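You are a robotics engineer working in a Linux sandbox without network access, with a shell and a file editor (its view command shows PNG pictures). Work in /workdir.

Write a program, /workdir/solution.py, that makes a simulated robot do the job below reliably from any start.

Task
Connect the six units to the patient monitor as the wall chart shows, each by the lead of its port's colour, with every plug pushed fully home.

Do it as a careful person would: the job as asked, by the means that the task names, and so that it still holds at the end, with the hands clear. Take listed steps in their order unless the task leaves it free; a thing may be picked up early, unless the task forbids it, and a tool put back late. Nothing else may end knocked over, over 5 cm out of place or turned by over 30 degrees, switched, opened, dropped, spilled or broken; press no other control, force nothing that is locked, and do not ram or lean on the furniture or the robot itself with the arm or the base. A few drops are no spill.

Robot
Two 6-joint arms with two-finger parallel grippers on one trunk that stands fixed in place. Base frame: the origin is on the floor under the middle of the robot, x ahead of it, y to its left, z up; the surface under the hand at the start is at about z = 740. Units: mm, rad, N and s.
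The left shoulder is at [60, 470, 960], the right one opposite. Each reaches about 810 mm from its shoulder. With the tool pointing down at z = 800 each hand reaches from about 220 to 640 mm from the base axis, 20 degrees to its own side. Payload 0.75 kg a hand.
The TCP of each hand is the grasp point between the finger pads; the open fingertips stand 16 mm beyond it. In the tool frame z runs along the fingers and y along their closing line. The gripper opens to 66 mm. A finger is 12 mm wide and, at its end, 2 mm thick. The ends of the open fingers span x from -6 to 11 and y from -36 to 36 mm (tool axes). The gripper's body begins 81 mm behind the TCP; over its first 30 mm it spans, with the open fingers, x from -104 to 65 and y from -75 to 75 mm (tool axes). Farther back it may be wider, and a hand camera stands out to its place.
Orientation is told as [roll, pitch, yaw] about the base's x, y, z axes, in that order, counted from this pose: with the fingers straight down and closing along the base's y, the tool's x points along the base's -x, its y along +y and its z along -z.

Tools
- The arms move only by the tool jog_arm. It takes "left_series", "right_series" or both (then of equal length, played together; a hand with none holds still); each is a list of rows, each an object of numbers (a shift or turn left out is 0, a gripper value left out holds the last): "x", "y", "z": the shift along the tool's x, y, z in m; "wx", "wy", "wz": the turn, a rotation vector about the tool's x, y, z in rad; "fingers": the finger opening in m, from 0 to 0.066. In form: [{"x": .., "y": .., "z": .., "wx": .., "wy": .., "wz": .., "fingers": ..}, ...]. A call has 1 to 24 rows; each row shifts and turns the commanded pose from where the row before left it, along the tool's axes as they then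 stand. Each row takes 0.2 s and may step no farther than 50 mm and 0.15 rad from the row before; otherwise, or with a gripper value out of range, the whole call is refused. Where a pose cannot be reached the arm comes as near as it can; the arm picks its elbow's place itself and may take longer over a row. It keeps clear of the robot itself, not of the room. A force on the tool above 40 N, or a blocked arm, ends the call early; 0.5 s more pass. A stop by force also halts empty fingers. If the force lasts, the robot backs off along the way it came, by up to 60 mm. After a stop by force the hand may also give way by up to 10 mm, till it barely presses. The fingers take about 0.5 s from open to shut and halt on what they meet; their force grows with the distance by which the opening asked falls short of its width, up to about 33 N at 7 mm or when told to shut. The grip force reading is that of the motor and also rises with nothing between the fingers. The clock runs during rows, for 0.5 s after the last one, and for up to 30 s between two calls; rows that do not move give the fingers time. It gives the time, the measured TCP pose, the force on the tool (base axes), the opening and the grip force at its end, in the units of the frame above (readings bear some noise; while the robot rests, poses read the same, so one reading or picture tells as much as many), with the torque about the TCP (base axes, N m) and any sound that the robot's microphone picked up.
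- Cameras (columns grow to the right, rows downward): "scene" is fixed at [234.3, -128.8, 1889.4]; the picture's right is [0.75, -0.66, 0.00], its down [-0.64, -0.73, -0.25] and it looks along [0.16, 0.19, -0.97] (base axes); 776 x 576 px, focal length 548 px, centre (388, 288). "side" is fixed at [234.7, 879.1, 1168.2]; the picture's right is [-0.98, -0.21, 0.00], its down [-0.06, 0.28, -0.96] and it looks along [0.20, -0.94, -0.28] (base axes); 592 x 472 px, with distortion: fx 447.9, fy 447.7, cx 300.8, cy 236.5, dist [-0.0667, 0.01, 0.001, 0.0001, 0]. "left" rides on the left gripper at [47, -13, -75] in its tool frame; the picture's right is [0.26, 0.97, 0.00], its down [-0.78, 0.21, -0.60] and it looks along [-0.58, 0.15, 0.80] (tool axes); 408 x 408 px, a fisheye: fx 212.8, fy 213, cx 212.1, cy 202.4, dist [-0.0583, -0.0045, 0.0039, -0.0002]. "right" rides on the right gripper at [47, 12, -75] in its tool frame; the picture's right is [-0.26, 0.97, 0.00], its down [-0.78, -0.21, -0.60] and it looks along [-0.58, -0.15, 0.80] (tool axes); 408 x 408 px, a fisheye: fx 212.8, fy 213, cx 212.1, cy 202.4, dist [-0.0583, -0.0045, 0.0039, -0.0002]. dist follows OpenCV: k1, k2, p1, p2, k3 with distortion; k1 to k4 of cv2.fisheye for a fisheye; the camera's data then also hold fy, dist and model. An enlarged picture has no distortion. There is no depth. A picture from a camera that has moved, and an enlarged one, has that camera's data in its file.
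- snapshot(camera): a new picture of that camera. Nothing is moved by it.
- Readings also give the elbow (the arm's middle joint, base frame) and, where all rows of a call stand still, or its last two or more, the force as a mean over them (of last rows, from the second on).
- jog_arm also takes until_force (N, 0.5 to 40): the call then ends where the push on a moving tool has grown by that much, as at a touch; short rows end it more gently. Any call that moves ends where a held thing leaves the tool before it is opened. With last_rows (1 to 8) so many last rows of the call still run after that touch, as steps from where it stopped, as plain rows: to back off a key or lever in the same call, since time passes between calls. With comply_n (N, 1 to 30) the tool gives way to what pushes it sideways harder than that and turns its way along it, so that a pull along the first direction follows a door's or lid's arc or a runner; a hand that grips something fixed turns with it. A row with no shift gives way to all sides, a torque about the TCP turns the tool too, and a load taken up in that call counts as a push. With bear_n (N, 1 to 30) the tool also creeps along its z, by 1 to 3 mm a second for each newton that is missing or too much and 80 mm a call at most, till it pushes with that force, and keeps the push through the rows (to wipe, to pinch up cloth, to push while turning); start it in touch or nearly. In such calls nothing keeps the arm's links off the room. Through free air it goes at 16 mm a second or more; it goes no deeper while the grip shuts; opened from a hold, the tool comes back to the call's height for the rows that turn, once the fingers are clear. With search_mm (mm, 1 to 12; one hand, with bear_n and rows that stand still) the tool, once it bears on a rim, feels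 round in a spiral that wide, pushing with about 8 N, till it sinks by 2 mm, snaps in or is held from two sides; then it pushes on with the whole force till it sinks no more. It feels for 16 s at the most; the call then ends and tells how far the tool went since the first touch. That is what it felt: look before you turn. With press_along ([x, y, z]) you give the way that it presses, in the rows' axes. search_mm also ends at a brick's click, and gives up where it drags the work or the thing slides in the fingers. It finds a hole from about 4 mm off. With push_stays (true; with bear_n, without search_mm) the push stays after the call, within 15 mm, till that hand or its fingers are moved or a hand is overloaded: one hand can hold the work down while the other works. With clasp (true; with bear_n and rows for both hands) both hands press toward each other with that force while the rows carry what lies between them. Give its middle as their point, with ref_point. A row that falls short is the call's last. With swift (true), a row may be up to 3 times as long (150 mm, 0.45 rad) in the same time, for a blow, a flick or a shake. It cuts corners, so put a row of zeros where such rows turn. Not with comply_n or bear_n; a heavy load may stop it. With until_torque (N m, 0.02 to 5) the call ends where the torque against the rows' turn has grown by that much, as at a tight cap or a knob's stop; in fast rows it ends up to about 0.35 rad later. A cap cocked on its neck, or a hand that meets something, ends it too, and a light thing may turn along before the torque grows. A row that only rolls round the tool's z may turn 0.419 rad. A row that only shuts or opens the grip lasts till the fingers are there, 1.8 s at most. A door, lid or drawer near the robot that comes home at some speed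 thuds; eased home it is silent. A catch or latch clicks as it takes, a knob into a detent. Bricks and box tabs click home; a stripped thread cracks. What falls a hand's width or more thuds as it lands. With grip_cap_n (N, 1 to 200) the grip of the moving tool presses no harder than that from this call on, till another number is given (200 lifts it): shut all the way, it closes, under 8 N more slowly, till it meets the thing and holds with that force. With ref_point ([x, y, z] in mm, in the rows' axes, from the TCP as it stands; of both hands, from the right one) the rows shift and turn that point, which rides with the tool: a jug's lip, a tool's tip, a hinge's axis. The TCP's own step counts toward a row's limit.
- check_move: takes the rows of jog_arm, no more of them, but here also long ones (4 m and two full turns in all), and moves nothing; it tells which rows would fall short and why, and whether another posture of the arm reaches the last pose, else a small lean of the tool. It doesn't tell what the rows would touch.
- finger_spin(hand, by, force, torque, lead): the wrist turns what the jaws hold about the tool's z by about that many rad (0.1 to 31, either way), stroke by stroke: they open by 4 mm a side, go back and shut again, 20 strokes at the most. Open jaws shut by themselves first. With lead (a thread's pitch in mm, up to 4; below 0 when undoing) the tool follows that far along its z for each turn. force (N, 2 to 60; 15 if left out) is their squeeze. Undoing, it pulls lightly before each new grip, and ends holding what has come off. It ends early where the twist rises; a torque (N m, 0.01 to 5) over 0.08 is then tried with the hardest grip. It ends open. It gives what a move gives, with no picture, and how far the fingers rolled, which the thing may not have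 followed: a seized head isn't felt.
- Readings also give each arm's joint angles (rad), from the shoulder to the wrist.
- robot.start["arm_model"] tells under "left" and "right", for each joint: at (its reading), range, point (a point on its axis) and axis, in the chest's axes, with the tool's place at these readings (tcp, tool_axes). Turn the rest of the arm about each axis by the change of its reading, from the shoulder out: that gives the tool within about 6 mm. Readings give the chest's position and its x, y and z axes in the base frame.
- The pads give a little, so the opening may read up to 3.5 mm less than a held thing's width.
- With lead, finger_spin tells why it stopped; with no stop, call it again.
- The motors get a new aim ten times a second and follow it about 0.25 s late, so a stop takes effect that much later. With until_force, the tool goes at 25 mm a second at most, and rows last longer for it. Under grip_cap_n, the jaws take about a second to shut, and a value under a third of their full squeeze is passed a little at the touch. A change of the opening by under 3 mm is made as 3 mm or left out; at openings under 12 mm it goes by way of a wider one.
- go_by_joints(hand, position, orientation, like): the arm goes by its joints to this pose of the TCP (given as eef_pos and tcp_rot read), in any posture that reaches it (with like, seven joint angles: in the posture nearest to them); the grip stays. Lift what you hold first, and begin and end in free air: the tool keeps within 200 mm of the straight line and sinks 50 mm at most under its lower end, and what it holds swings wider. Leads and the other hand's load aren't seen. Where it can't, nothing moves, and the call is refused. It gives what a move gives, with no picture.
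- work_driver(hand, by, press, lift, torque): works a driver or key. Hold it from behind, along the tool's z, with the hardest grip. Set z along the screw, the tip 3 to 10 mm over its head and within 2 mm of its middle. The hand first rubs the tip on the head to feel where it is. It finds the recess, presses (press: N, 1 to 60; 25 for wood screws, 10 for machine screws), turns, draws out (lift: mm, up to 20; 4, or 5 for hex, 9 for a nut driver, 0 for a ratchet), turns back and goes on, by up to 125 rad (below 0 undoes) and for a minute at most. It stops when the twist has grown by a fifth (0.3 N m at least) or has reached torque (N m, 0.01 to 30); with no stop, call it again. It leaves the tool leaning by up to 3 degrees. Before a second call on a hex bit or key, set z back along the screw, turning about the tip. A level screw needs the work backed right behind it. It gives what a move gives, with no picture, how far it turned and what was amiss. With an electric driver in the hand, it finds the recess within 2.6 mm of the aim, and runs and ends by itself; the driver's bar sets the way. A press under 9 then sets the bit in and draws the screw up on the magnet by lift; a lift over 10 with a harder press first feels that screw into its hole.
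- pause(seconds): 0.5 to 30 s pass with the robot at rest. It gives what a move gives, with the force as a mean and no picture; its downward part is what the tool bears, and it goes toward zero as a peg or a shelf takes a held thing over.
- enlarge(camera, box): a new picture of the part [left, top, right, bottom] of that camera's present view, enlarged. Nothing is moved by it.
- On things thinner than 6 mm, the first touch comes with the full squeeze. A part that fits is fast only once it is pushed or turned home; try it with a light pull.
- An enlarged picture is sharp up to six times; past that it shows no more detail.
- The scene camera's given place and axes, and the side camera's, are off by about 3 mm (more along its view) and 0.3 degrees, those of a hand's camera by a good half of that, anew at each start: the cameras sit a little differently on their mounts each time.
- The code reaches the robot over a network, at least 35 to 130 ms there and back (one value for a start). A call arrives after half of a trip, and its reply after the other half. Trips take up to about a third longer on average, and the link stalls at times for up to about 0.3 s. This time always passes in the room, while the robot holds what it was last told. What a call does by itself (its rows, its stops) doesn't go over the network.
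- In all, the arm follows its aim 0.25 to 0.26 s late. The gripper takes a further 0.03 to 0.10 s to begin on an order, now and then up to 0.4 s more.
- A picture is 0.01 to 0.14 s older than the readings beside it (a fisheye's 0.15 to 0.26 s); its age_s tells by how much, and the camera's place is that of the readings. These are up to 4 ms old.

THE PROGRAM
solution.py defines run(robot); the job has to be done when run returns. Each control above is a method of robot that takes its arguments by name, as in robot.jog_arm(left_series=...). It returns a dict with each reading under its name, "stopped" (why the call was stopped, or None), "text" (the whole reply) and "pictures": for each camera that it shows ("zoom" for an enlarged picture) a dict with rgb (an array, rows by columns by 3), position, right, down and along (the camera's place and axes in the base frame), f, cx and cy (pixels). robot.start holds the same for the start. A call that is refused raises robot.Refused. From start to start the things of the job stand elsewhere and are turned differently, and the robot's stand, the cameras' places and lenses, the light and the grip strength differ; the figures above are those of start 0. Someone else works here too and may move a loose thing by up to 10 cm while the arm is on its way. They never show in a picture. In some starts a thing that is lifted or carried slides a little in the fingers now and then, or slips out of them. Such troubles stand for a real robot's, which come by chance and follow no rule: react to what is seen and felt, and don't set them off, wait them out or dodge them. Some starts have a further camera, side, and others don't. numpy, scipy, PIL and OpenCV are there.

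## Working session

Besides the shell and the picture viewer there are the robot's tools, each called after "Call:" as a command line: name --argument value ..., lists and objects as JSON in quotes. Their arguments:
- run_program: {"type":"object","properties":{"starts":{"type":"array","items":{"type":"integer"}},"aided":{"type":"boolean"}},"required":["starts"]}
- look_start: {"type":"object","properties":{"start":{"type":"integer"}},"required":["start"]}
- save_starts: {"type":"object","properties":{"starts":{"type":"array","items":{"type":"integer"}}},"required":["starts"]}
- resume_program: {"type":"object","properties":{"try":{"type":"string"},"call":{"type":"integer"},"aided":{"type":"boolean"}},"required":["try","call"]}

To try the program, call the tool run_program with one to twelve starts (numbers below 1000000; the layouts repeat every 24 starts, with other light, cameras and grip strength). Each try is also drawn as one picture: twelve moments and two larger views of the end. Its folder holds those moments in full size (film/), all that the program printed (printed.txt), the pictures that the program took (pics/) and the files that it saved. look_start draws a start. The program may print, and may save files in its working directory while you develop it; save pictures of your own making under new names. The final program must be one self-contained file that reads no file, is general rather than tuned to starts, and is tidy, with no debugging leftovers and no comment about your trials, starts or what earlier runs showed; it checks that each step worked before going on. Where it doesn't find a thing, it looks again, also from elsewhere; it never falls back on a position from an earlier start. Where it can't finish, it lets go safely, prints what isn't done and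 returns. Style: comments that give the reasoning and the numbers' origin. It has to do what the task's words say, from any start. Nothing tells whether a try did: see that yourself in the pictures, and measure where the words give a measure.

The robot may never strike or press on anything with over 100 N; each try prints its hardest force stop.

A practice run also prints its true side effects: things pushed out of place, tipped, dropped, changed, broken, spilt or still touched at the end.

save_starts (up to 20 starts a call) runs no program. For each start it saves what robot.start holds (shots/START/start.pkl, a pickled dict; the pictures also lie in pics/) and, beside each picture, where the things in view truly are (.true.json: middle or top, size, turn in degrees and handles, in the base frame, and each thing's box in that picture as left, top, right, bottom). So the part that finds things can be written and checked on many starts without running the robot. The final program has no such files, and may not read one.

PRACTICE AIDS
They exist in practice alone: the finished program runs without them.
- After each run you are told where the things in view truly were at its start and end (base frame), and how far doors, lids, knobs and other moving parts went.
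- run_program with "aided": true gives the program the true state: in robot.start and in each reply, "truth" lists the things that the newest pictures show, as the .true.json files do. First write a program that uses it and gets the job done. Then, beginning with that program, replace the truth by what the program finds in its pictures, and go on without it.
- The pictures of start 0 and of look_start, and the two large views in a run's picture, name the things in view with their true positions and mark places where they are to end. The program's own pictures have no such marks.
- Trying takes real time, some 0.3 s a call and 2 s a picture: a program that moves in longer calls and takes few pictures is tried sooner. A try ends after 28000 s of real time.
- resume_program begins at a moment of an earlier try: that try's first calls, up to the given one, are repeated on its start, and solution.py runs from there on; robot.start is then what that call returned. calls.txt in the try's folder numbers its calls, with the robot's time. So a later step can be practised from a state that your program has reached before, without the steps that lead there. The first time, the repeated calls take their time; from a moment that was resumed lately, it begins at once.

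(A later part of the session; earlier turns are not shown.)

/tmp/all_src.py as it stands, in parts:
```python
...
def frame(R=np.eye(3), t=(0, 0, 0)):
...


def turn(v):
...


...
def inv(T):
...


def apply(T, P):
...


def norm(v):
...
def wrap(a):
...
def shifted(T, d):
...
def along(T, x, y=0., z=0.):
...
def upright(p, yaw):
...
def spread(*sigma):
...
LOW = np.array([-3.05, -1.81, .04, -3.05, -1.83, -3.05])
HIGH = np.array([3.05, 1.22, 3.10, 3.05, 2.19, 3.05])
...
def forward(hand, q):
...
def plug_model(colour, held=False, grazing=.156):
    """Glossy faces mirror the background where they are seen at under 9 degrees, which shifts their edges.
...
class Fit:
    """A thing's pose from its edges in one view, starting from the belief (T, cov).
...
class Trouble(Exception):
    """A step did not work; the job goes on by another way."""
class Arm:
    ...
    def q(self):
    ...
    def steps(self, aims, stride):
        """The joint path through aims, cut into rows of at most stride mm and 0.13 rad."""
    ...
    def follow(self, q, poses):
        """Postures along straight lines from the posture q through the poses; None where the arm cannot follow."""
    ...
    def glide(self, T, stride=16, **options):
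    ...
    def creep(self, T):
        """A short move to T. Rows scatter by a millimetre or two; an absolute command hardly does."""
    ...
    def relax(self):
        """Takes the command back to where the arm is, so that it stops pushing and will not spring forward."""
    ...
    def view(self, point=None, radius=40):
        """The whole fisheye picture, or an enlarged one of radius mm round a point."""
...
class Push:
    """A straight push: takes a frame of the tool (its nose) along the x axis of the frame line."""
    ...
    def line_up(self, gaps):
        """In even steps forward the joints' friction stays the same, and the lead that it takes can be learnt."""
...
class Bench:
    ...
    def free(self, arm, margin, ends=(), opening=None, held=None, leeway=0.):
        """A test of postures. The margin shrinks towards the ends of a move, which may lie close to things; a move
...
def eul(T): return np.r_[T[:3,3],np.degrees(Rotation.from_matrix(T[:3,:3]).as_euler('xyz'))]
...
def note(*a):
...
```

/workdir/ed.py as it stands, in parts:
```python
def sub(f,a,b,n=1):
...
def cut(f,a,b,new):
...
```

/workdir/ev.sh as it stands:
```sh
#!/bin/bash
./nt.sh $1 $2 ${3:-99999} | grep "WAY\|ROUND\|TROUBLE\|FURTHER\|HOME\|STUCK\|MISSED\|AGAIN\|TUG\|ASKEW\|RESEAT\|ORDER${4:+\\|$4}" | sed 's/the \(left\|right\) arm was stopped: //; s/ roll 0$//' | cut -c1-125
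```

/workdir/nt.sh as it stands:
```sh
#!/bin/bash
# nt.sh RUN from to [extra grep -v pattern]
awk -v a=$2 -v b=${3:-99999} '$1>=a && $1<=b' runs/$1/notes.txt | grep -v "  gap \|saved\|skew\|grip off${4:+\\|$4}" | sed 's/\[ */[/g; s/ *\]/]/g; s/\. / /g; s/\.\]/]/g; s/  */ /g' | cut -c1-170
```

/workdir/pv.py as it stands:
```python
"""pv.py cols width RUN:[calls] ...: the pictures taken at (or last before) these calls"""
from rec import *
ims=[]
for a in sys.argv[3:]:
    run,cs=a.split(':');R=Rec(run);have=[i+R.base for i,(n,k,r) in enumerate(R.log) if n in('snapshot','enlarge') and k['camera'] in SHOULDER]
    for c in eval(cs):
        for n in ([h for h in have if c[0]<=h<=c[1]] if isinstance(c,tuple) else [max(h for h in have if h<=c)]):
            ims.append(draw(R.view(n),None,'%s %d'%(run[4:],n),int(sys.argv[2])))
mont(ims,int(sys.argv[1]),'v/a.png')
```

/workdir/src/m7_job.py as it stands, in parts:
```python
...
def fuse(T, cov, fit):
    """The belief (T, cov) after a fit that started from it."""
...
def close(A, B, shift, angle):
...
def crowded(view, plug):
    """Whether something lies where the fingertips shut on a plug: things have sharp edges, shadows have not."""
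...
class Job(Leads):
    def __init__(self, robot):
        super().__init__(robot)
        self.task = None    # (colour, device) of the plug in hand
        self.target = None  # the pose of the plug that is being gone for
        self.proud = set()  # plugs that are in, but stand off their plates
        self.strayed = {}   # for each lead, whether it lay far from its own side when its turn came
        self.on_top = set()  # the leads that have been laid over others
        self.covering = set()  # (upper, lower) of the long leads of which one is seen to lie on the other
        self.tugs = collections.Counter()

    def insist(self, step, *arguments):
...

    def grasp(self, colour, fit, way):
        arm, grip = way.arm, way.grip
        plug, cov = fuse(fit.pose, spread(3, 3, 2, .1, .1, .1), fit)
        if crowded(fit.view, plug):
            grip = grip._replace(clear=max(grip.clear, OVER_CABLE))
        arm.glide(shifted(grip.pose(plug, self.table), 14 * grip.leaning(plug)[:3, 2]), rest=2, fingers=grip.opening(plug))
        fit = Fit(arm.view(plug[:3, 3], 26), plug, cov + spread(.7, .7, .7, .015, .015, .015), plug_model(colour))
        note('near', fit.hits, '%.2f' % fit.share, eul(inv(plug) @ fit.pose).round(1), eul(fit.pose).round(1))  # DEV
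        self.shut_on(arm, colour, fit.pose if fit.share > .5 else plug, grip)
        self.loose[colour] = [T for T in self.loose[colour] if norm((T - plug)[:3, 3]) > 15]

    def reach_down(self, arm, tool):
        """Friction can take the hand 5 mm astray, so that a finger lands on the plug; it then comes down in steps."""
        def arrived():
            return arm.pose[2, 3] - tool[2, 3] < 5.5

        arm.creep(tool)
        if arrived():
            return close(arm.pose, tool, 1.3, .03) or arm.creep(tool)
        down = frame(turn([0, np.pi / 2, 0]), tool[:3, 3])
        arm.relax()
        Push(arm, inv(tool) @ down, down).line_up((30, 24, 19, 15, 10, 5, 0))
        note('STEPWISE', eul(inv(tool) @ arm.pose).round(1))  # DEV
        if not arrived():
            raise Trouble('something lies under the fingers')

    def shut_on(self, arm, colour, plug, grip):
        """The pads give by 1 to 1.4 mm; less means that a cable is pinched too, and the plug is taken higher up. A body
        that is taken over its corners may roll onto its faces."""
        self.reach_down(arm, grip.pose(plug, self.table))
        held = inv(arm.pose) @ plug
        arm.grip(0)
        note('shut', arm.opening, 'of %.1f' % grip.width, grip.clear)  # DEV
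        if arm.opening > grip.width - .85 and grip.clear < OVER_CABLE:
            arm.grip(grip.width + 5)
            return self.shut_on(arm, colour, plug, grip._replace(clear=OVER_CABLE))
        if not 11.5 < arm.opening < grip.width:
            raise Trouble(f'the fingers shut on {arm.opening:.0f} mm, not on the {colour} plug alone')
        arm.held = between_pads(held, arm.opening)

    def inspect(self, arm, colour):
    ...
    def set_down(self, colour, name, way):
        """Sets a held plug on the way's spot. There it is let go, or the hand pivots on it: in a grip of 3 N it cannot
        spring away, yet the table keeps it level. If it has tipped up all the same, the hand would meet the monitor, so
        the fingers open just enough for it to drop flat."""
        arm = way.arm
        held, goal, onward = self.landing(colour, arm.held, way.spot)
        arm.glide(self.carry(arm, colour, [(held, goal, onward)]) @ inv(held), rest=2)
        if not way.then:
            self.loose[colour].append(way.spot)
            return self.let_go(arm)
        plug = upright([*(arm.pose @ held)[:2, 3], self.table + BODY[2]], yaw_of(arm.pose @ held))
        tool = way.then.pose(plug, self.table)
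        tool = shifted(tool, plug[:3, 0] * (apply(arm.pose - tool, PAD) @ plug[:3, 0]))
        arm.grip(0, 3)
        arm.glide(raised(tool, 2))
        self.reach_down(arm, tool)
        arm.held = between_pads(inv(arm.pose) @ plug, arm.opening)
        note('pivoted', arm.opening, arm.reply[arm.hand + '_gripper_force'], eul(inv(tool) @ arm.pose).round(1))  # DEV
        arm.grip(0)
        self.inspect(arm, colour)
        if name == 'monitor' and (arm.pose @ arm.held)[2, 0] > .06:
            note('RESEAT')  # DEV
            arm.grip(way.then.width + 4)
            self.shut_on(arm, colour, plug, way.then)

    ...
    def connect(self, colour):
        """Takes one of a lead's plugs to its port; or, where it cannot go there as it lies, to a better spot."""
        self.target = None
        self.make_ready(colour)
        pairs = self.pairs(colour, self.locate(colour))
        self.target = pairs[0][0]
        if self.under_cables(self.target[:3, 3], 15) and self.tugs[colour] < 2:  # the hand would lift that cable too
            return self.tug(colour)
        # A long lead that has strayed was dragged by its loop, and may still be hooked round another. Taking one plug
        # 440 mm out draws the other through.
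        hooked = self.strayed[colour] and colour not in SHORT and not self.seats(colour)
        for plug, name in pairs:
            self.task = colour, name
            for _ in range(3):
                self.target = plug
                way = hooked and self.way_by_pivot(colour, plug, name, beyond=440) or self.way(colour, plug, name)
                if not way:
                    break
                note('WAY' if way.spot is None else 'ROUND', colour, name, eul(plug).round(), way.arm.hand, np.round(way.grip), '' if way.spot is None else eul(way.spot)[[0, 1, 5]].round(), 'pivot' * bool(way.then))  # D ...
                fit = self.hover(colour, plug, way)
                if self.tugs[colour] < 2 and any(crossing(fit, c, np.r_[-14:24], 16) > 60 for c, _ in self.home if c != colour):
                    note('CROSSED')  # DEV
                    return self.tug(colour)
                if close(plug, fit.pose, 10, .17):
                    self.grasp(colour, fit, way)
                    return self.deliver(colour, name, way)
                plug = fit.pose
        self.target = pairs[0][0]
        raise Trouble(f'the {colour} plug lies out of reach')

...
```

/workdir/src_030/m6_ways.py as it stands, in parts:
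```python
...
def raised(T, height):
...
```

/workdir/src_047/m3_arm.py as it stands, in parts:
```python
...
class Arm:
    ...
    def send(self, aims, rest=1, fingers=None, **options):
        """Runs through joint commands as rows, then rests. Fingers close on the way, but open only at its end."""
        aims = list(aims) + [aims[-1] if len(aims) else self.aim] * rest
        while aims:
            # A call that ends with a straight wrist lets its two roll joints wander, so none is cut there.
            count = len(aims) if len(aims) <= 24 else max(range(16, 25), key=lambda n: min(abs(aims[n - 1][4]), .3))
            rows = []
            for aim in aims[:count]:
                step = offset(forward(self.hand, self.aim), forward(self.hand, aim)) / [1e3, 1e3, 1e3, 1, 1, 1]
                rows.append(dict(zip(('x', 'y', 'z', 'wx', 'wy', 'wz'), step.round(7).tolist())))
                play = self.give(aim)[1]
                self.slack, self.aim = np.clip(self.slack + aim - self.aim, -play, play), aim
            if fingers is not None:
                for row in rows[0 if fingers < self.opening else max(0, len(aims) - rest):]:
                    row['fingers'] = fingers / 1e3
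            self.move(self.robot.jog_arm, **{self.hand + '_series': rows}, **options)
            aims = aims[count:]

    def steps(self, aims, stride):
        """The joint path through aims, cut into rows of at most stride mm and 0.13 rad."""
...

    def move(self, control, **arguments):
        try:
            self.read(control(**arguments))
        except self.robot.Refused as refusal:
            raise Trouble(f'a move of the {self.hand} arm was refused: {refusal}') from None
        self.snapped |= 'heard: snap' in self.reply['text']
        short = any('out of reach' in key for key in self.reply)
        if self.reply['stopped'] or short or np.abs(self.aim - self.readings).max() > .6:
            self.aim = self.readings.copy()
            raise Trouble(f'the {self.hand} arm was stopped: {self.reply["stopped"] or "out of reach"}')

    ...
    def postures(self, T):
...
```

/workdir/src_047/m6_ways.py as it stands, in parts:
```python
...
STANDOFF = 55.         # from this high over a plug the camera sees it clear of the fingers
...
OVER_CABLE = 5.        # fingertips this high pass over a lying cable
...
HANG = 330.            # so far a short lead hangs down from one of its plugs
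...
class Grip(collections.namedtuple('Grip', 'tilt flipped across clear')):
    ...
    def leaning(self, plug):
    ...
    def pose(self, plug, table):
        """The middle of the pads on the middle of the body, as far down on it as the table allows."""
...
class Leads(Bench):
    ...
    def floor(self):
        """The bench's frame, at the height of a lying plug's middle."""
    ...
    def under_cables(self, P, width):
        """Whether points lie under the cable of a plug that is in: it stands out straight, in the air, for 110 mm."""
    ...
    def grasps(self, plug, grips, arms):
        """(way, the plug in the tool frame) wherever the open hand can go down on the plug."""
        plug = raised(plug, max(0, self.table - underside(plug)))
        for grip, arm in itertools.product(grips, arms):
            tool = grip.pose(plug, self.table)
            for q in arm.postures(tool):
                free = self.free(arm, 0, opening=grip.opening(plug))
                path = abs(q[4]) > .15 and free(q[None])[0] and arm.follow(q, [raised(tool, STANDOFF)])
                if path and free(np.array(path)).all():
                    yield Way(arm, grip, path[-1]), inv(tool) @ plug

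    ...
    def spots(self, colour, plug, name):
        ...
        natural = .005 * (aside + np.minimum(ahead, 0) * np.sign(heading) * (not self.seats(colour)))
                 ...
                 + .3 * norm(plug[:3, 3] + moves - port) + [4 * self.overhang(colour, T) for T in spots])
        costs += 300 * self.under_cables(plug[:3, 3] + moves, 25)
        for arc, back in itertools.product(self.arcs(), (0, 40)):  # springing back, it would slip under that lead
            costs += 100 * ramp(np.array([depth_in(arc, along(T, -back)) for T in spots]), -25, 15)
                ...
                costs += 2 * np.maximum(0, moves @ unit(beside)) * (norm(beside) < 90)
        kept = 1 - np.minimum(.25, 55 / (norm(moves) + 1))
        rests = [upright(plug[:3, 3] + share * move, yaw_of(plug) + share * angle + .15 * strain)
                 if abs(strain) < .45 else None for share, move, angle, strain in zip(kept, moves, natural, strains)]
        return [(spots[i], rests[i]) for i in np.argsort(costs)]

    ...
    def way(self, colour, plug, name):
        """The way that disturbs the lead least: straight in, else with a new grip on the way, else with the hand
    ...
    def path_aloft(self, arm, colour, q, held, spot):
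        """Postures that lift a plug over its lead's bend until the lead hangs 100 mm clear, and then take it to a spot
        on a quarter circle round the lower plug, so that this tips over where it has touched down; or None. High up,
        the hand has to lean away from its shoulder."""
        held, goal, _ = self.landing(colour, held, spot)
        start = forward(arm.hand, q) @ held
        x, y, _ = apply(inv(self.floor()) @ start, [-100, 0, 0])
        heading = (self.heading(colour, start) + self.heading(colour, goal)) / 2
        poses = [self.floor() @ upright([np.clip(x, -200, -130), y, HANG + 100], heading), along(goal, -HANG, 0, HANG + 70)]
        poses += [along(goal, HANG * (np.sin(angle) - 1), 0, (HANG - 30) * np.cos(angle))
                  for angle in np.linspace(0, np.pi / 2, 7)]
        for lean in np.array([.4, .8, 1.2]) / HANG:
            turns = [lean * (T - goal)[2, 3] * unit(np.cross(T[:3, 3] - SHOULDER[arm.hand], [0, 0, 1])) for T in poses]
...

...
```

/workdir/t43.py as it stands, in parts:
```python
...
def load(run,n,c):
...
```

```bash
cd /workdir; export OMP_NUM_THREADS=1; cat rec.py; cat > t71.py <<'E'
from rec import *
import glob
for f in sorted(glob.glob('runs/04[1-7]*/notes.txt')):
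    ns=[int(l.split()[0]) for l in open(f) if 'stopped: out of reach' in l]
    if not ns: continue
    L=pickle.load(open(f[:-9]+'log.pkl','rb'))
    for n in ns:
        m,k,r=L[n];h='left' if 'left_series' in k or k.get('hand')=='left' else 'right'
        print(f[5:-10],n,m,len(k.get(h+'_series',[])),h,r[h+'_joint angles'],r[h+'_eef_pos'],[l[:330] for l in r['text'].split('\n') if 'out of reach' in l])
print(LOW,HIGH)
E
python3 t71.py
```

```text
"""offline access to a run: Rec(run).view(call) / .state(call) with the classes of src/"""
import sys,pickle,glob,re,copy,cv2,numpy as np
from mont import mont
src=''.join(re.sub(r'^from (\w+) import \*\n+','',open(f).read(),flags=re.M)+'\n' for f in sorted(glob.glob('/workdir/src/m*.py'))+['/workdir/exp/log.py'])
open('/tmp/all_src.py','w').write(src);exec(compile(src,'/tmp/all_src.py','exec'))
def note(*a): pass
class U(pickle.Unpickler):
    def persistent_load(s,p): return globals().get(p,Trouble)
class Rec:
    def __init__(s,run):
        s.dir=f'/workdir/runs/{run}';s.log=pickle.load(open(s.dir+'/log.pkl','rb'))
        m=re.search(r'restored (\S+)/state_(\d+)',open(s.dir+'/printed.txt').read());s.base=int(m.group(2)) if m else 0
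        s.states={int(f.split('_')[-1][:-4]):f for f in glob.glob(s.dir+'/state_*.pkl')}
        if m: s.states.setdefault(s.base,f'/workdir/runs/{m.group(1)}/state_{s.base}.pkl')
        s.notes=[l.rstrip('\n') for l in open(s.dir+'/notes.txt')]
    def calls(s,pattern): return [int(l.split()[0]) for l in s.notes if re.search(pattern,l)]
    def state(s,n):
        B=U(open(s.states[max([k for k in s.states if k<=n] or [min(s.states)])],'rb')).load()
        for k,v in dict(rounds=collections.Counter(),on_top=set(B.draped),covering=set()).items(): B.__dict__.setdefault(k,v)
        return B
    def colour(s,n): return [l.split()[2] for l in s.notes if re.match(r'\d+ (WAY|ROUND)',l) and int(l.split()[0])<=n][-1]
    def at(s,n):
        B=s.state(n);r=[r for _,_,r in s.log[:n-s.base+1] if 'left_eef_pos' in r][-1]
        for a in B.arms: a.read(r)
        return B
    def picture(s,n):
        p=dict(list(s.log[n-s.base][2]['pictures'].values())[0])
        if p['rgb'] is None:
            fs=sorted(glob.glob(s.dir+'/pics/*.png'),key=lambda f:int(f.split('/')[-1].split('_')[0]))
            after=sum(len(r.get('pictures',{})) for _,_,r in s.log[n-s.base:]);p['rgb']=cv2.imread(fs[-after])[:,:,::-1]
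        if p['rgb'].ndim<3: p['rgb']=cv2.imdecode(p['rgb'],1)
        return p
    def view(s,n,B=None):
        B=B or s.at(n);return View(s.picture(n),B.arms[s.log[n-s.base][1]['camera']=='right'])
def draw(view,fit=None,text='',w=408,gamma=.7,P=None):
    im=(255*np.clip(view.rgb[:,:,::-1]/220,0,1)**gamma).astype(np.uint8);k=w/im.shape[1];im=cv2.resize(im,None,fx=k,fy=k,interpolation=cv2.INTER_CUBIC)
    dot=lambda p,c:cv2.circle(im,tuple(np.clip((np.array(p)+.5)*k*8-4,-9999,99999).astype(int).tolist()),int(8*max(1,k*.7)),c,-1,cv2.LINE_AA,3)
    if fit is not None and hasattr(fit,'debug'):
        Q,edges,normals,good,seen=fit.debug
        for p,e,n,g,s in zip(view.project(apply(fit.pose,Q)),edges,normals,good,seen):
            dot(p,(255,128,0) if not s else (0,255,0) if g and abs((p-e)@n)<1.5 else (255,0,255))
    for p in [] if P is None else view.project(P): dot(p,(255,255,0))
    im=im[::-1,::-1].copy();cv2.putText(im,text,(4,16),0,.5,(0,0,0),3);cv2.putText(im,text,(4,16),0,.5,(0,255,255),1);return im
041_start89 336 jog_arm 16 right [0.981, 0.934, 0.0, 0.949, 1.429, -0.01, -0.613] [480.7, 153.8, 936.9] ["right hand out of reach, approached as far as the arm can: row 9 (row 9: the arm can't take that pose from this posture; short by 13.0 mm and 0.07 rad)"]
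042_start118 365 jog_arm 24 left [0.85, 0.599, 0.0, 1.759, 1.052, -0.012, -1.148] [438.7, 41.7, 820.7] []
043_start129 748 jog_arm 22 left [0.963, 0.52, 0.0, 1.796, 0.129, 1.429, 2.595] [215.6, 202.5, 824.2] ["left hand out of reach, approached as far as the arm can: row 19 (row 19: the arm would meet the robot's body; short by 3.0 mm and 0.035 rad)"]
043_start133 830 jog_arm 22 left [0.59, 0.089, 0.0, 1.785, -1.199, -0.009, 0.955] [526.8, 155.1, 1105.1] ["left hand out of reach, approached as far as the arm can: row 17 (row 17: the arm can't take that pose from this posture; short by 7.0 mm and 0.017 rad)"]
047_start191 718 jog_arm 24 left [0.897, 0.611, 0.0, 1.7, 1.941, -0.276, -1.693] [456.2, 55.4, 825.4] []
047_start198 299 jog_arm 19 left [0.922, 0.332, 0.0, 1.965, 1.902, -0.3, -1.618] [412.0, 98.8, 884.5] []
047_start209 1206 jog_arm 20 right [0.494, 0.213, 0.0, 2.613, -3.012, 0.33, 2.082] [358.2, -319.1, 795.4] []
047_start214 539 jog_arm 24 left [0.838, 0.572, 0.0, 1.773, 0.15, 0.014, -0.204] [439.8, 48.1, 828.8] []
047_start214 540 go_by_joints 0 left [0.845, 0.569, 0.0, 1.768, -0.525, 0.019, 0.471] [439.5, 45.5, 831.3] []
047_start222 1163 jog_arm 21 left [1.108, 1.011, 0.0, 0.997, 1.206, 0.01, -1.606] [387.8, -191.5, 857.0] ["left hand out of reach, approached as far as the arm can: row 16 (row 16: the arm can't take that pose from this posture; short by 2.0 mm and 0.087 rad)"]
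[-3.05 -1.81  0.04 -3.05 -1.83 -3.05] [3.05 1.22 3.1  3.05 2.19 3.05]
```

```bash
cd /workdir; sed -n 1,194p src/m1_geom.py
```

```text
"""Connects six units to a patient monitor, each by the lead of its port's colour.

Only the hand cameras are used. Each arm first learns its joints' zero errors from looks at the monitor. The monitor
and the units slide more easily than a plug goes in, so they are eased back against the rail behind them. Then, plug by
plug: find it, grasp it, see how it sits in the fingers, sight its port and push until it snaps. At the end every plug is
looked at once more.
"""
import collections
import itertools

import cv2
import numpy as np
from scipy.spatial import ConvexHull
from scipy.spatial.transform import Rotation

# ---------------------------------------------------------------- the things
# Sizes are in mm, measured in calibrated pictures. A device's frame lies on its face at the middle of its
# port (of the row of ports, for the monitor), x into the device, z up. A plug's frame lies in the middle of
# its body, x towards the tip.
TABLE = 740.
PORT_HEIGHT = 40.
PLATE = (30., 26.)                  # the coloured plate round each port
ROW = {'yellow': 90., 'red': 54., 'blue': 18., 'green': -18., 'black': -54., 'orange': -90.}  # plates on the monitor
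COLOURS = tuple(ROW)
BODY = np.array([14., 9., 7.])      # half sizes of a plug's body
RELIEF = 12.                        # the cone between body and cable
TIP = {'yellow': 30., 'red': 9., 'blue': 9., 'green': 13., 'black': 9.5, 'orange': 30.}
SHORT = ('yellow', 'orange')           # these leads are 300 mm long, the others 500
ROUND = ('yellow', 'black', 'orange')  # these tips go in at any roll


# ---------------------------------------------------------------- poses
def frame(R=np.eye(3), t=(0, 0, 0)):
    T = np.eye(4)
    T[:3, :3], T[:3, 3] = R, t
    return T


def turn(v):
    return cv2.Rodrigues(np.array(v, float))[0]


def turn_of(R):
    return Rotation.from_matrix(R).as_rotvec()


def inv(T):
    return frame(T[:3, :3].T, -T[:3, :3].T @ T[:3, 3])


def apply(T, P):
    return np.asarray(P, float) @ T[:3, :3].T + T[:3, 3]


def norm(v):
    return np.linalg.norm(v, axis=-1)


def unit(v):
    return v / (norm(v)[..., None] + 1e-12)


def wrap(a):
    return (a + np.pi) % (2 * np.pi) - np.pi


def nudge(T, d):
    """T shifted by d[:3] and turned by d[3:], in its own axes."""
    return T @ frame(turn(d[3:]), d[:3])


def offset(A, B):
    """The nudge that takes A to B."""
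    D = inv(A) @ B
    return np.r_[D[:3, 3], turn_of(D[:3, :3])]


def adjoint(T):
    """Rewrites a small nudge of the frame T as one of the frame that T is given in."""
    R = T[:3, :3]
    return np.block([[R, np.cross(T[:3, 3], R.T).T], [np.zeros((3, 3)), R]])


def shifted(T, d):
    return frame(T[:3, :3], T[:3, 3] + d)


def along(T, x, y=0., z=0.):
    return T @ frame(t=[x, y, z])


def upright(p, yaw):
    return frame(turn([0, 0, yaw]), p)


def yaw_of(T):
    return np.arctan2(T[1, 0], T[0, 0])


def roll_of(T):
    return np.arctan2(T[2, 1], T[2, 2])


def rolled(T, angle):
    return T @ frame(turn([angle, 0, 0]))


def level(T):
    return upright(T[:3, 3], yaw_of(T))


def raised(T, height):
    return shifted(T, [0, 0, height])


def lattice(*axes):
    return np.array(list(itertools.product(*axes)), float)


def spread(*sigma):
    return np.diag(np.square(sigma))


# ---------------------------------------------------------------- the arms' geometry
# Link lengths, joint senses and ranges are those of robot.start["arm_model"].
DOWN = np.diag([-1., 1., -1.])
SHOULDER = {'left': np.array([60., 470., 960.]), 'right': np.array([60., -470., 960.])}
SENSE = {'left': np.array([-1., 1., 1., -1., 1., -1.]), 'right': np.ones(6)}
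UPPER, FORE, HAND = np.array([59.55, 0., 300.]), 300., 199.75
LOW = np.array([-3.05, -1.81, .04, -3.05, -1.83, -3.05])
HIGH = np.array([3.05, 1.22, 3.10, 3.05, 2.19, 3.05])


def about(axis, angle):
    """Turns about a coordinate axis, for an array of angles."""
    i, j = (axis + 1) % 3, (axis + 2) % 3
    R = np.zeros(np.shape(angle) + (3, 3))
    R[..., axis, axis] = 1
    R[..., i, i] = R[..., j, j] = np.cos(angle)
    R[..., j, i] = np.sin(angle)
    R[..., i, j] = -R[..., j, i]
    return R


def links(hand, q):
    """For joint angles q[..., 6]: a point on each joint's axis, these axes, the tool's axes and the TCP."""
    upper = about(2, q[..., 0]) @ about(1, q[..., 1])
    fore = upper @ about(1, q[..., 2]) @ about(2, q[..., 3])
    R = fore @ about(1, q[..., 4]) @ about(2, q[..., 5])
    elbow = SHOULDER[hand] + upper @ UPPER
    wrist = elbow + FORE * fore[..., 2]
    zero = 0 * elbow
    points = np.stack([zero + SHOULDER[hand]] * 2 + [elbow] + [wrist] * 3, -2)
    axes = np.stack([zero + [0, 0, 1], upper[..., 1], upper[..., 1], fore[..., 2], fore[..., 1], R[..., 2]], -2)
    return points, axes, R, wrist + HAND * R[..., 2]


def forward(hand, q):
    return frame(*links(hand, q)[2:])


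def jacobian(hand, q):
    """The tool's nudge for each radian of each joint."""
    points, axes, R, tcp = links(hand, q)
    return np.vstack([R.T @ np.cross(axes, tcp - points).T, R.T @ axes.T])


def postures(hand, T):
    """The two elbow-up postures (wrist bent either way) that put the tool at T."""
    w = T[:3, 3] - HAND * T[:3, 2] - SHOULDER[hand]
    upper, lean = norm(UPPER), np.arctan2(UPPER[0], UPPER[2])
    c = (w @ w - upper ** 2 - FORE ** 2) / (2 * upper * FORE)
    if abs(c) > .995:
        return []
    bend, waist = np.arccos(c), np.arctan2(w[1], w[0])
    shoulder = np.arctan2(np.hypot(w[0], w[1]), w[2]) - np.arctan2(FORE * np.sin(bend), upper + FORE * c) - lean
    M = (about(2, waist) @ about(1, shoulder + bend + lean)).T @ T[:3, :3]
    wrist = np.arccos(np.clip(M[2, 2], -1, 1))
    return [np.array([waist, shoulder, bend + lean, np.arctan2(s * M[1, 2], s * M[0, 2]), s * wrist,
                      np.arctan2(s * M[2, 1], -s * M[2, 0])]) for s in (1, -1)]


def nearest(hand, T, q):
    return min((q + wrap(s - q) for s in postures(hand, T)), key=lambda s: np.abs(s - q).sum(), default=None)


def weight_torque(hand, q):
    """N m that gravity puts on each joint, from rough masses (kg) of upper arm, forearm and hand."""
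    points, axes, R, tcp = links(hand, q)
    torque = np.zeros(6)
    for mass, place, joints in ((.8, .3 * points[1] + .7 * points[2], 2), (.75, .47 * points[2] + .53 * points[3], 3),
                                (1., tcp - 110 * R[:, 2] - 10 * R[:, 0], 6)):
        torque[:joints] += (np.cross(place - points, [0, 0, -9.81e-3 * mass]) * axes).sum(1)[:joints]
    return torque
```

```bash
cd /workdir; cat > e_.py <<'E'
from ed import *
# wrist flips
sub('m3_arm.py',"""            self.move(self.robot.jog_arm, **{self.hand + '_series': rows}, **options)
            aims = aims[count:]
""","""            aims = aims[count:]
            self.move(self.robot.jog_arm, not aims, **{self.hand + '_series': rows}, **options)
""")
sub('m3_arm.py',"""    def move(self, control, **arguments):
""","""    def move(self, control, last=True, **arguments):
        \"\"\"Where the wrist passes straight, the robot may turn its two roll joints otherwise than planned. That does no
        harm so long as their command is known again at the end of the last call.\"\"\"
""")
sub('m3_arm.py',"""        if self.reply['stopped'] or short or np.abs(self.aim - self.readings).max() > .6:
""","""        options = [self.readings + wrap(q - self.readings) for q in postures(self.hand, forward(self.hand, self.aim))]
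        self.aim = min([self.aim] + options, key=lambda q: norm(q - self.readings))
        if self.reply['stopped'] or short or last and np.abs(self.aim - self.readings).max() > .6:
""")
# lift
sub('m6_ways.py','''        """Postures that lift a plug over its lead's bend until the lead hangs 100 mm clear, and then take it to a spot
        on a quarter circle round the lower plug, so that this tips over where it has touched down; or None. High up,
        the hand has to lean away from its shoulder."""
''','''        """Postures that lift a plug over its lead's bend until the lead hangs 100 mm clear, go on so that a loop slips
        off the lower plug, and then come down to a spot on a quarter circle round that plug, so that it tips over where
        it has touched down; or None. High up, the hand has to lean away from its shoulder."""
''')
sub('m6_ways.py','''        x, y, _ = apply(inv(self.floor()) @ start, [-100, 0, 0])
''','')
sub('m6_ways.py','''        poses = [self.floor() @ upright([np.clip(x, -200, -130), y, HANG + 100], heading), along(goal, -HANG, 0, HANG + 70)]
''','''        poses = [self.floor() @ upright([np.clip(x, -200, -130), y, HANG + 100], heading)
                 for x, y, _ in apply(inv(self.floor()) @ start, [[-100, 0, 0], [-230, 0, 0]])]
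        poses += [along(goal, -HANG, 0, HANG + 70)]
''')
# rest place under cables
sub('m6_ways.py','''        costs += 300 * self.under_cables(plug[:3, 3] + moves, 25)
''','''        kept = 1 - np.minimum(.25, 55 / (norm(moves) + 1))
        costs += 300 * self.under_cables(plug[:3, 3] + [moves, kept[:, None] * moves], 25).sum(0)
''')
sub('m6_ways.py','''        kept = 1 - np.minimum(.25, 55 / (norm(moves) + 1))
        rests''','''        rests''')
E
python3 e_.py; cat t43.py; ls t6*.py; sed -n 1,30p t68.py
```

```text
from rec import *
import time
def show(B,w):
    F=inv(B.floor());return w and (w.arm.hand,np.round(w.grip).astype(int).tolist(),'' if w.spot is None else eul(F@w.spot)[[0,1,5]].round().astype(int).tolist(),'pivot' if w.then else '' if w.spot is None else 'RELEASE')
def load(run,n,c):
    R=Rec(run);B=R.at(n);B.strayed=getattr(B,'strayed',{});B.tugs=getattr(B,'tugs',collections.Counter())
    s=max(i for i,(m,k,r) in enumerate(R.log[:n+1]) if m=='snapshot');B.survey=R.view(s,R.at(s))
    L=[l.replace('[',' ').replace(']',' ').replace(',',' ').split() for l in R.notes];n0=max(k for k in R.states if k<=n)
    fs=sorted([m for m in L if m[1]=='fit' and m[2]==c and n0<=int(m[0])<=n],key=lambda m:-float(m[4]))
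    P=[]
    for m in fs:
        T=fromeul(np.array(m[5:11],float))
        if len(P)<2-len(B.seats(c)) and all(norm((T-U)[:2,3])>15 for U in P): P.append(T)
    B.loose[c]=P;return R,B
if __name__=='__main__':
  for run,n,c in eval(sys.argv[1]):
    R,B=load(run,n,c);F=inv(B.floor());pairs=B.pairs(c,B.loose[c])
    hooked=B.strayed[c] and c not in SHORT and not B.seats(c);print(run,n,c,'hooked',hooked)
    for plug,name in pairs:
        t=time.time();w=hooked and B.way_by_pivot(c,plug,name,beyond=440) or B.way(c,plug,name)
        print('  ',name,eul(F@plug)[[0,1,5]].round(),'under' if B.under_cables(plug[:3,3],15) else '',[a.hand for a in B.takers(c,name)],*(show(B,w) or ['NONE']),'%.0fs'%(time.time()-t),flush=True)
t6.py
t60.py
t61.py
t62.py
t63.py
t64.py
t65.py
t66.py
t67.py
t68.py
from t43 import *
for d in sorted(glob.glob('runs/046_*')):
    R=Rec(d[5:]);out=[]
    for l in [l for l in R.notes if ' pieces ' in l][:2]:
        n,c=int(l.split()[0]),l.split()[2];s=max(i for i,(m,k,r) in enumerate(R.log[:n+1]) if m=='snapshot')
        from t66 import fits
        B=R.at(n);P=[T for _,T in fits(R,s-8,n).get(c,[])];v=R.view(n,B)
        class A: view=staticmethod(lambda *a:v)
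        B.locate=lambda c:P;B.face=lambda *a:A
        out.append((l.split(None,2)[2],len(P),len(B.linked_plugs(c))))
    print(int(d.split('start')[1])%24,d[5:],out)
```

```bash
cd /workdir; grep "aloft" runs/04[4-7]*/notes.txt | sed 's/runs.//; s/.notes.txt//; s/\. / /g; s/  */ /g' | awk '{split($1,a,"start"); split(a[2],b,":"); print b[1]%24, $0}' | sort -n | cut -c1-140
```

```text
0 045_start0:111 ROUND yellow aloft [391 115 745 -2 -1 99.] left [20 0 0 6.] [389 184 81.]
0 045_start0:81 ROUND orange aloft [ 438 37 746 -2 -2 -104.] right [-25 0 0 6.] [ 400 -122 -99.]
2 045_start2:91 ROUND yellow aloft [ 332 -112 739 0 -1 128.] right [45 0 0 6.] [371 136 99.]
2 046_start146:88 ROUND yellow aloft [ 333 -110 738 5 1 129.] right [20 0 0 6.] [ 399 -154 -81.]
2 046_start170:87 ROUND yellow aloft [ 332 -111 737 6 2 129.] right [20 0 0 6.] [ 399 -154 -81.]
2 047_start194:89 ROUND yellow aloft [ 331 -110 737 3 -3 129.] right [20 0 0 6.] [ 398 -153 -81.]
3 045_start3:78 ROUND orange aloft [403 44 747 -1 -1 -81.] right [20 1 0 6.] [ 331 -195 -94.]
6 045_start6:79 ROUND orange aloft [445 156 747 -2 1 -81.] left [ 0 1 20 6.] [316 -94 -92.]
6 046_start150:102 ROUND orange aloft [399 144 746 -2 1 -81.] left [20 0 0 6.] [ 336 -105 -92.]
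6 047_start198:106 ROUND orange aloft [444 155 747 -2 2 -81.] left [ 0 0 20 6.] [346 135 87.]
6 047_start222:111 ROUND orange aloft [443 155 747 -2 1 -81.] left [ 0 0 20 6.] [345 136 88.]
9 045_start9:82 ROUND orange aloft [461 4 746 -1 -1 -65.] left [30 0 20 6.] [ 435 -113 -78.]
9 046_start153:88 ROUND orange aloft [420 -16 746 -2 -1 -64.] right [ 0 0 12 6.] [ 466 -260 -78.]
9 047_start201:88 ROUND orange aloft [420 -16 747 -3 0 -64.] right [ 0 0 12 6.] [ 466 -260 -78.]
13 046_start157:107 ROUND orange aloft [423 -54 746 -4 -1 -97.] right [20 1 0 6.] [ 382 -222 -85.]
14 045_start62:86 ROUND yellow aloft [311 -34 743 -0 -4 85.] left [20 1 0 6.] [302 159 107.]
14 046_start158:86 ROUND yellow aloft [312 -35 742 1 -2 86.] left [20 1 0 6.] [326 219 107.]
14 047_start206:85 ROUND yellow aloft [311 -35 744 -2 -3 86.] left [20 1 0 6.] [325 218 107.]
17 045_start17:125 ROUND yellow aloft [ 279 -160 741 0 -3 109.] right [20 0 0 6.] [396 82 89.]
17 045_start17:81 ROUND orange aloft [ 416 -63 749 2 2 -103.] right [20 0 0 6.] [ 330 -337 -91.]
17 045_start17:97 ROUND orange aloft [ 419 -62 741 -5 1 -103.] right [20 1 0 6.] [ 330 -337 -91.]
17 046_start161:114 ROUND orange aloft [ 419 -62 743 -4 -1 -104.] right [20 1 0 6.] [ 350 -327 -91.]
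22 045_start142:80 ROUND orange aloft [424 171 746 -0 2 -58.] left [20 0 0 6.] [405 -9 -71.]
22 045_start70:109 ROUND yellow aloft [348 192 740 -5 -3 90.] left [20 0 0 6.] [342 414 109.]
22 045_start70:81 ROUND orange aloft [424 172 746 0 3 -58.] left [20 0 0 6.] [405 -9 -71.]
22 046_start166:90 ROUND orange aloft [424 172 749 -2 2 -58.] left [45 0 0 6.] [ 460 -106 -71.]
22 046_start190:82 ROUND orange aloft [424 172 748 -1 2 -58.] left [45 0 0 6.] [ 460 -106 -71.]
22 047_start214:84 ROUND orange aloft [424 172 748 -1 1 -59.] left [45 0 0 6.] [ 460 -106 -71.]
```

```bash
cd /workdir; cat > e_.py <<'E'
from ed import *
cut('m7_job.py','    def grasp(self, colour, fit, way):','    def shut_on(self','''    def grasp(self, colour, fit, way):
        def in_reach(plug):
            """At the end of its reach the hand cannot follow every tilt of a plug, and keeps to the one planned."""
            tool = grip.pose(plug, self.table)
            planned = forward(arm.hand, way.q) @ inv(tool) @ plug
            return plug if arm.follow(arm.q, [tool]) else frame(planned[:3, :3], plug[:3, 3])

        arm, grip = way.arm, way.grip
        plug, cov = fuse(fit.pose, spread(3, 3, 2, .1, .1, .1), fit)
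        if crowded(fit.view, plug):
            grip = grip._replace(clear=max(grip.clear, OVER_CABLE))
        near = shifted(grip.pose(in_reach(plug), self.table), 14 * grip.leaning(plug)[:3, 2])
        arm.glide(near, rest=2, fingers=grip.opening(plug))
        fit = Fit(arm.view(plug[:3, 3], 26), plug, cov + spread(.7, .7, .7, .015, .015, .015), plug_model(colour))
        note('near', fit.hits, '%.2f' % fit.share, eul(inv(plug) @ fit.pose).round(1), eul(fit.pose).round(1))  # DEV
        self.shut_on(arm, colour, in_reach(fit.pose if fit.share > .5 else plug), grip)
        self.loose[colour] = [T for T in self.loose[colour] if norm((T - plug)[:3, 3]) > 15]

    def reach_down(self, arm, tool, snug=None):
        """Friction can take the hand 5 mm astray, so that a finger lands on the plug; it then comes down in steps. If
        it still lands on something, that may be a plug close by, and the fingers go between the two, opened snugly."""
        def arrived():
            return arm.pose[2, 3] - tool[2, 3] < 5.5

        arm.creep(tool)
        if arrived():
            return close(arm.pose, tool, 1.3, .03) or arm.creep(tool)
        down = frame(turn([0, np.pi / 2, 0]), tool[:3, 3])
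        for opening in (None, snug)[:1 + bool(snug)]:
            arm.relax()
            if opening:
                arm.glide(raised(tool, 30))
                arm.grip(opening)
            Push(arm, inv(tool) @ down, down).line_up((30, 24, 19, 15, 10, 5, 0))
            note('STEPWISE', opening, eul(inv(tool) @ arm.pose).round(1))  # DEV
            if arrived():
                return
        raise Trouble('something lies under the fingers')

''')
sub('m7_job.py','''        self.reach_down(arm, grip.pose(plug, self.table))
        held =''','''        self.reach_down(arm, grip.pose(plug, self.table), grip.width + 1)
        held =''')
sub('m6_ways.py','''                path = abs(q[4]) > .15 and free(q[None])[0] and arm.follow(q, [raised(tool, STANDOFF)])
''','''                bent = abs(q[4]) > .15 and q[2] > .45  # the elbow then has 4 mm of reach left
                path = bent and free(q[None])[0] and arm.follow(q, [raised(tool, STANDOFF)])
''')
sub('m7_job.py',"np.r_[-14:24], 16) > 60 for","np.r_[-14:24], 9) > 50 for")
sub('m7_job.py','''        self.tugs = collections.Counter()
''','''        self.laid = {}      # for each lead, where a plug was last laid down on its way to a port
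        self.tugs = collections.Counter()
''')
sub('m7_job.py','''            self.loose[colour].append(way.spot)
''','''            self.loose[colour].append(way.spot)
            self.laid[colour] = way.spot
''')
E
python3 e_.py; grep -n "def cut" -A8 ed.py; ./ev.sh 047_start191 640 1000 CROSSED | cut -c1-110;  ./ev.sh 047_start215 540 900 CROSSED | cut -c1-110
```

```text
4:def cut(f,a,b,new):
5-    f='/workdir/src/'+f if '/' not in f else '/workdir/'+f
6-    s=open(f).read();i=s.index(a);j=s.index(b,i) if b else len(s);open(f,'w').write(s[:i]+new+s[j:])
656 WAY black monitor [407 -1 742 -4 3 -82] left [45 0 0 1] 
660 CROSSED
676 TUG black [407 -1 742 -4 3 -82] [396 58 748 0 0 100] left [20 0 0 2] [406 204 748 0 0 100]
678 TROUBLE the black cable is no longer where it was
709 WAY black monitor [405 -6 749 -1 1 -81] left [45 0 0 1] 
718 TROUBLE out of reach
742 TUG black [405 -6 749 -1 1 -81] [408 66 748 0 0 140] left [20 1 0 2] [402 187 748 0 0 140]
744 TROUBLE the black cable is no longer where it was
774 WAY black monitor [429 42 754 2 -4 -47] left [45 0 0 1] 
777 ROUND black monitor [427 43 751 0 0 133] left [0 0 -20 6] [408 131 73] pivot
796 TROUBLE the black plug is not seen in the fingers
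821 TUG black [427 43 751 0 0 133] [494 116 748 0 0 90] left [30 0 -28 2] [415 201 748 0 0 90]
824 TROUBLE stopped in row 6 (left hand): the arm was blocked (hand on something outside); the commanded pose 
899 WAY black monitor [422 112 748 -2 1 -69] left [45 0 0 1] 
925 HOME black monitor [11.1 -0.5 -0]
931 TROUBLE a device that stands off the rail cannot be reached
938 ROUND black black [351 -32 749 -3 1 -102] right [20 0 0 6] [357 -62 -102] pivot
975 HOME black black [11.8 -0.7 -0.5]
980 TROUBLE a device that stands off the rail cannot be reached
986 ROUND green monitor [421 -284 754 -0 -5 -67] right [45 0 0 6] [456 123 53] 
996 TROUBLE stopped in row 3 (right hand): the force on the tool passed its limit at 40 N (the readings are fr
562 HOME black monitor [11.2 0.6 0.8]
570 WAY black black [436 -177 749 -3 1 -37] right [45 0 0 1] 
594 HOME black black [10.8 1.4 -0.3]
602 ROUND green monitor [421 -285 748 2 -0 -60] right [20 0 0 6] [407 51 40] 
633 ROUND green monitor [406 50 747 -1 1 48] left [20 0 0 6] [429 86 48] pivot
667 HOME green monitor [14.1 -0.3 -0.2]
677 WAY green green [385 -236 748 -1 2 -79] right [35 0 0 1] 
702 HOME green green [15.5 -0.2 -0.2]
711 ROUND red monitor [358 566 747 2 -1 103] left [20 0 0 6] [358 566 63] pivot
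741 MISSED red monitor [1.4 -4.2 1.7]
761 HOME red monitor [10.6 -0.5 -0.1]
769 WAY red red [311 526 746 2 -1 94] left [45 0 0 1] 
798 HOME red red [18.5 2.7 -1.4]
806 WAY blue monitor [327 489 745 1 -1 103] left [45 0 0 1] 
831 HOME blue monitor [10.1 0 0.1]
839 WAY blue blue [299 393 743 0 4 90] left [45 0 0 1] 
864 HOME blue blue [11.2 0 -0.8]
```

```bash
cd /workdir; ./ev.sh 047_start191 400 656 CROSSED | cut -c1-110;  ./ev.sh 047_start215 380 562 CROSSED | cut -c1-110; grep -h -B1 "cable is no longer" runs/04[3-7]*/notes.txt | grep -c TUG;  grep -h TUG runs/04[3-7]*/notes.txt | wc -l; export OMP_NUM_THREADS=1; python3 pv.py 5 300 "047_start191:[660,678,713,744,777]" "047_start214:[1596,1636]"
```

```text
412 TUG yellow [379 78 742 -0 1 101] [389 20 748 0 0 100] right [20 0 0 2] [387 -62 748 0 0 100]
437 ROUND yellow yellow [371 -6 745 -1 -1 105] left [0 0 0 6] [329 47 105] pivot
480 HOME yellow yellow [32.1 -0 -1.2]
488 WAY yellow monitor [389 164 747 -4 -3 -56] left [45 0 0 1] 
518 HOME yellow monitor [31.2 -0.6 -0]
528 ROUND black monitor [500 -237 750 -3 -0 -89] right [20 0 0 6] [368 -50 -69] 
566 WAY black monitor [438 -79 748 -5 1 -81] left [45 0 0 1] 
570 CROSSED
586 TUG black [438 -79 748 -5 1 -81] [429 -25 748 0 0 100] right [20 0 0 2] [368 64 748 0 0 100]
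656 WAY black monitor [407 -1 742 -4 3 -82] left [45 0 0 1] 
385 HOME yellow monitor [31.3 -0.4 -0.5]
396 ROUND black monitor [498 -236 754 1 -2 -89] right [20 0 0 6] [481 -25 -9] 
430 WAY black monitor [480 -38 748 -3 2 2] left [45 0 0 1] 
434 CROSSED
450 TUG black [480 -38 748 -3 2 2] [421 -40 747 0 0 0] right [20 0 0 2] [376 -111 747 0 0 0]
538 WAY black monitor [440 -111 749 -3 1 -12] right [45 0 0 1] 
562 HOME black monitor [11.2 0.6 0.8]
8
92
```

View /workdir/v/a.png

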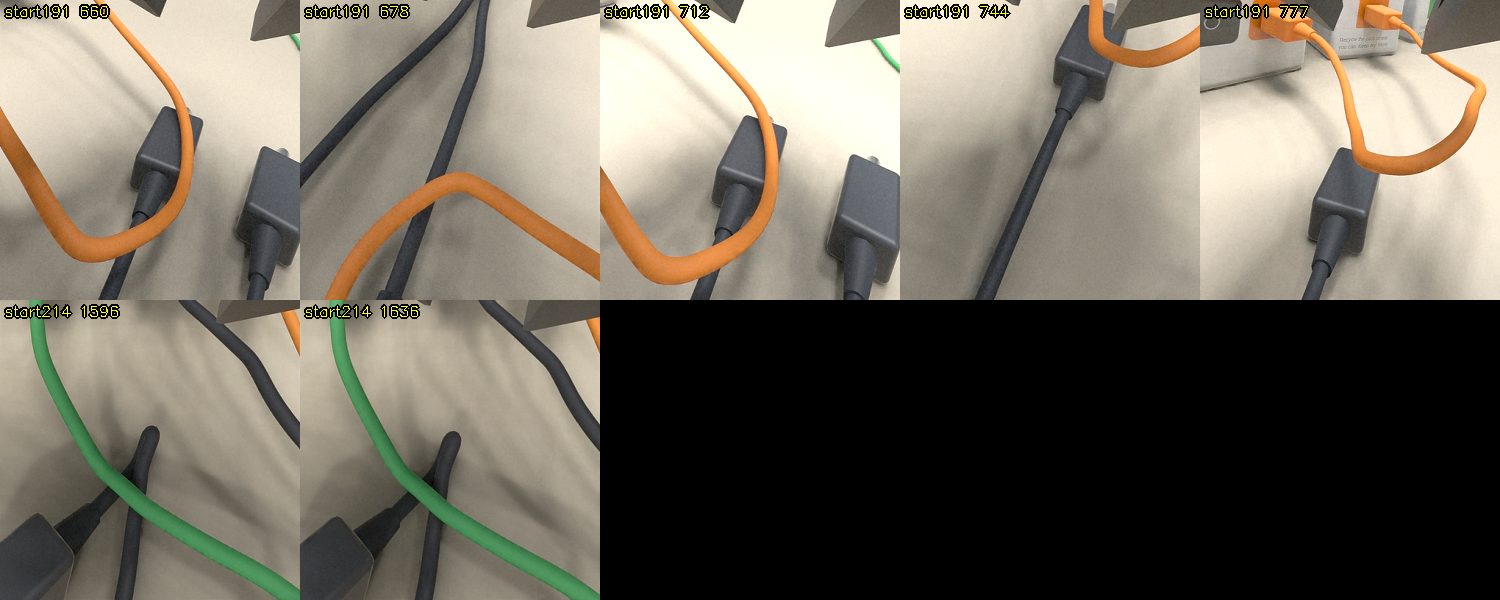

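```bash
cd /workdir; grep -n "def cover" -A32 src/m2_vision.py; grep -n "^def find_shapes" -B12 -A36 src/m2_vision.py
```

```text
90:    def cover(self, P, colour, black=.5):
91-        """How far each point is seen in a lead's colour. Against the table, which fills most views, black is half as
92-        bright; a glossy top two thirds."""
93-        rgb = self.sample(self.project(P), self.rgb)
94-        if colour == 'black':
95-            return ramp(rgb.max(-1) / np.percentile(self.rgb.max(-1), 70), black, black - .15) * pale(rgb)
96-        return likeness(rgb, colour)
97-
98-    def shows(self, P, margin=2.5):
99-        uv = self.project(P)
100-        return self.inside(uv) & ~self.behind_fingers(uv, margin)
101-
102-    def area(self, P, colour, black=.5):
103-        """How many points of a 1 mm grid lie well within a cable of a colour; fringes and specks do not count."""
104-        return cv2.erode(np.float32(self.cover(P, colour, black) * self.shows(P, 4)), np.ones((3, 3))).sum()
105-
106-    def clutter(self, P, own=None):
107-        """How far any lead covers each point. The own lead, which is about to move, counts less, and a point out of
108-        sight counts a little."""
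109-        covered = np.max([self.cover(P, colour) * (.3 if colour == own else 1) for colour in COLOURS], 0)
110-        return np.where(self.shows(P), covered, .05)
111-
112-
113-def ramp(x, low, high):
114-    return np.clip((x - low) / (high - low), 0, 1)
115-
116-
117-def likeness(rgb, colour):
118-    hsv = cv2.cvtColor(np.ascontiguousarray(rgb, np.float32).reshape(-1, 1, 3), cv2.COLOR_RGB2HSV).reshape(rgb.shape)
119-    hue, width = HUE[colour]
120-    off = np.abs((hsv[..., 0] - hue + 180) % 360 - 180) / width
121-    saturation = hsv[..., 1] * hsv[..., 2] / (hsv[..., 2] + 12)  # grain makes dark pixels look saturated
122-    least = .38 if colour in ('orange', 'yellow') else .25       # the table is a pale tint of these two
360-    return along(T, *places[score.argmax()]) if score.max() > .4 else None
361-
362-
363-# Shapes as seen from above: where the colour has to be, zones where it has to lack, the room that one find takes up,
364-# and how many finds are wanted. A plug's colour fills its body and cone, and lacks at its tip, at its sides and beside
365-# the cone.
366-PLUG_SHAPE = (np.vstack([lattice((-9, -3, 3, 9), (-4, 4)), [[-19, 0], [-25, 0]]]),
367-              [lattice([25], (-6, 0, 6)), lattice((-28, -22), (-12, 12))] + [lattice((-8, 0, 8), [y]) for y in (-18, 18)],
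368-              [30, 14, 1], 5)
369-CABLE_SHAPE = lattice(np.r_[-12:13:4], [0]), [lattice((-9, 0, 9), [y]) for y in (-7.5, 7.5)], [12, 6, 1], 40
370-
371-
372:def find_shapes(view, shape, colour, middle, half, hidden):
373-    """Rough poses of a shape in a level square round a point, likeliest first."""
374-    inner, bare, room, count = shape
375-    cells = np.arange(-half, half, 1.5)
376-    P = middle + np.stack(np.meshgrid(cells, cells, [0], indexing='ij'), -1).reshape(len(cells), -1, 3)
377-    uv = view.project(P)
378-    rgb, seen = view.sample(uv, view.rgb), view.inside(uv)
379-    seen[seen] = ~view.behind_fingers(uv[seen], 1) & ~hidden(view, P[seen])
380-    if colour == 'black':
381-        # Colourless and, where it is glossy, still a third darker than the brightest surface within 45 mm (the table).
382-        table = cv2.dilate(cv2.erode(rgb.max(-1), np.ones((11, 11))), np.ones((71, 71))) + 5
383-        mask = ramp(rgb.max(-1) / table, .75, .5) * ramp(np.ptp(rgb, axis=-1) / table, .16, .1)
384-    else:
385-        mask = likeness(rgb, colour)
386-    # Shadows, edges and the floor are dark as well, so a black plug must be seen to have the table all round it.
387-    filled, covered = (cv2.blur(np.float32(np.where(seen, mask, unseen)), (3, 3)) for unseen in (0, colour == 'black'))
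388-    headings, scores = np.radians(np.r_[0:360:10]), []
389-    for heading in headings:
390-        def mean(image, zone):
391-            steps = np.round(zone @ turn([0, 0, heading])[:2, :2].T / 1.5).astype(int)
392-            return sum(np.roll(image, -step, (0, 1)) for step in steps) / len(zone)
393-        around = [mean(covered, zone) for zone in bare]
394-        scores.append(mean(filled, inner) - np.mean(around, 0) - .3 * np.max(around, 0) * (colour == 'black'))
395-    best, guesses = np.max(scores, 0) * (np.abs(P - middle).max(-1) < half - 15), []
396-    while best.max() > .5 and len(guesses) < count:
397-        i, j = np.unravel_index(best.argmax(), best.shape)
398-        guesses.append(upright(P[i, j], headings[np.argmax([score[i, j] for score in scores])]))
399-        best[(np.abs(apply(inv(guesses[-1]), P)) < room).all(-1)] = 0
400-    return guesses
401-
402-
403-def match_plug(view, model, poses, shifts, tolerance):
404-    """Tries a plug's whole silhouette in each pose with each shift; gives the best poses first.
405-
406-    An edge counts within tolerance mm. How well each place shows one is tabled for 16 directions beforehand.
407-    """
408-    middle, score = poses[0][:3, 3], model(view.eye)[0][1]
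```

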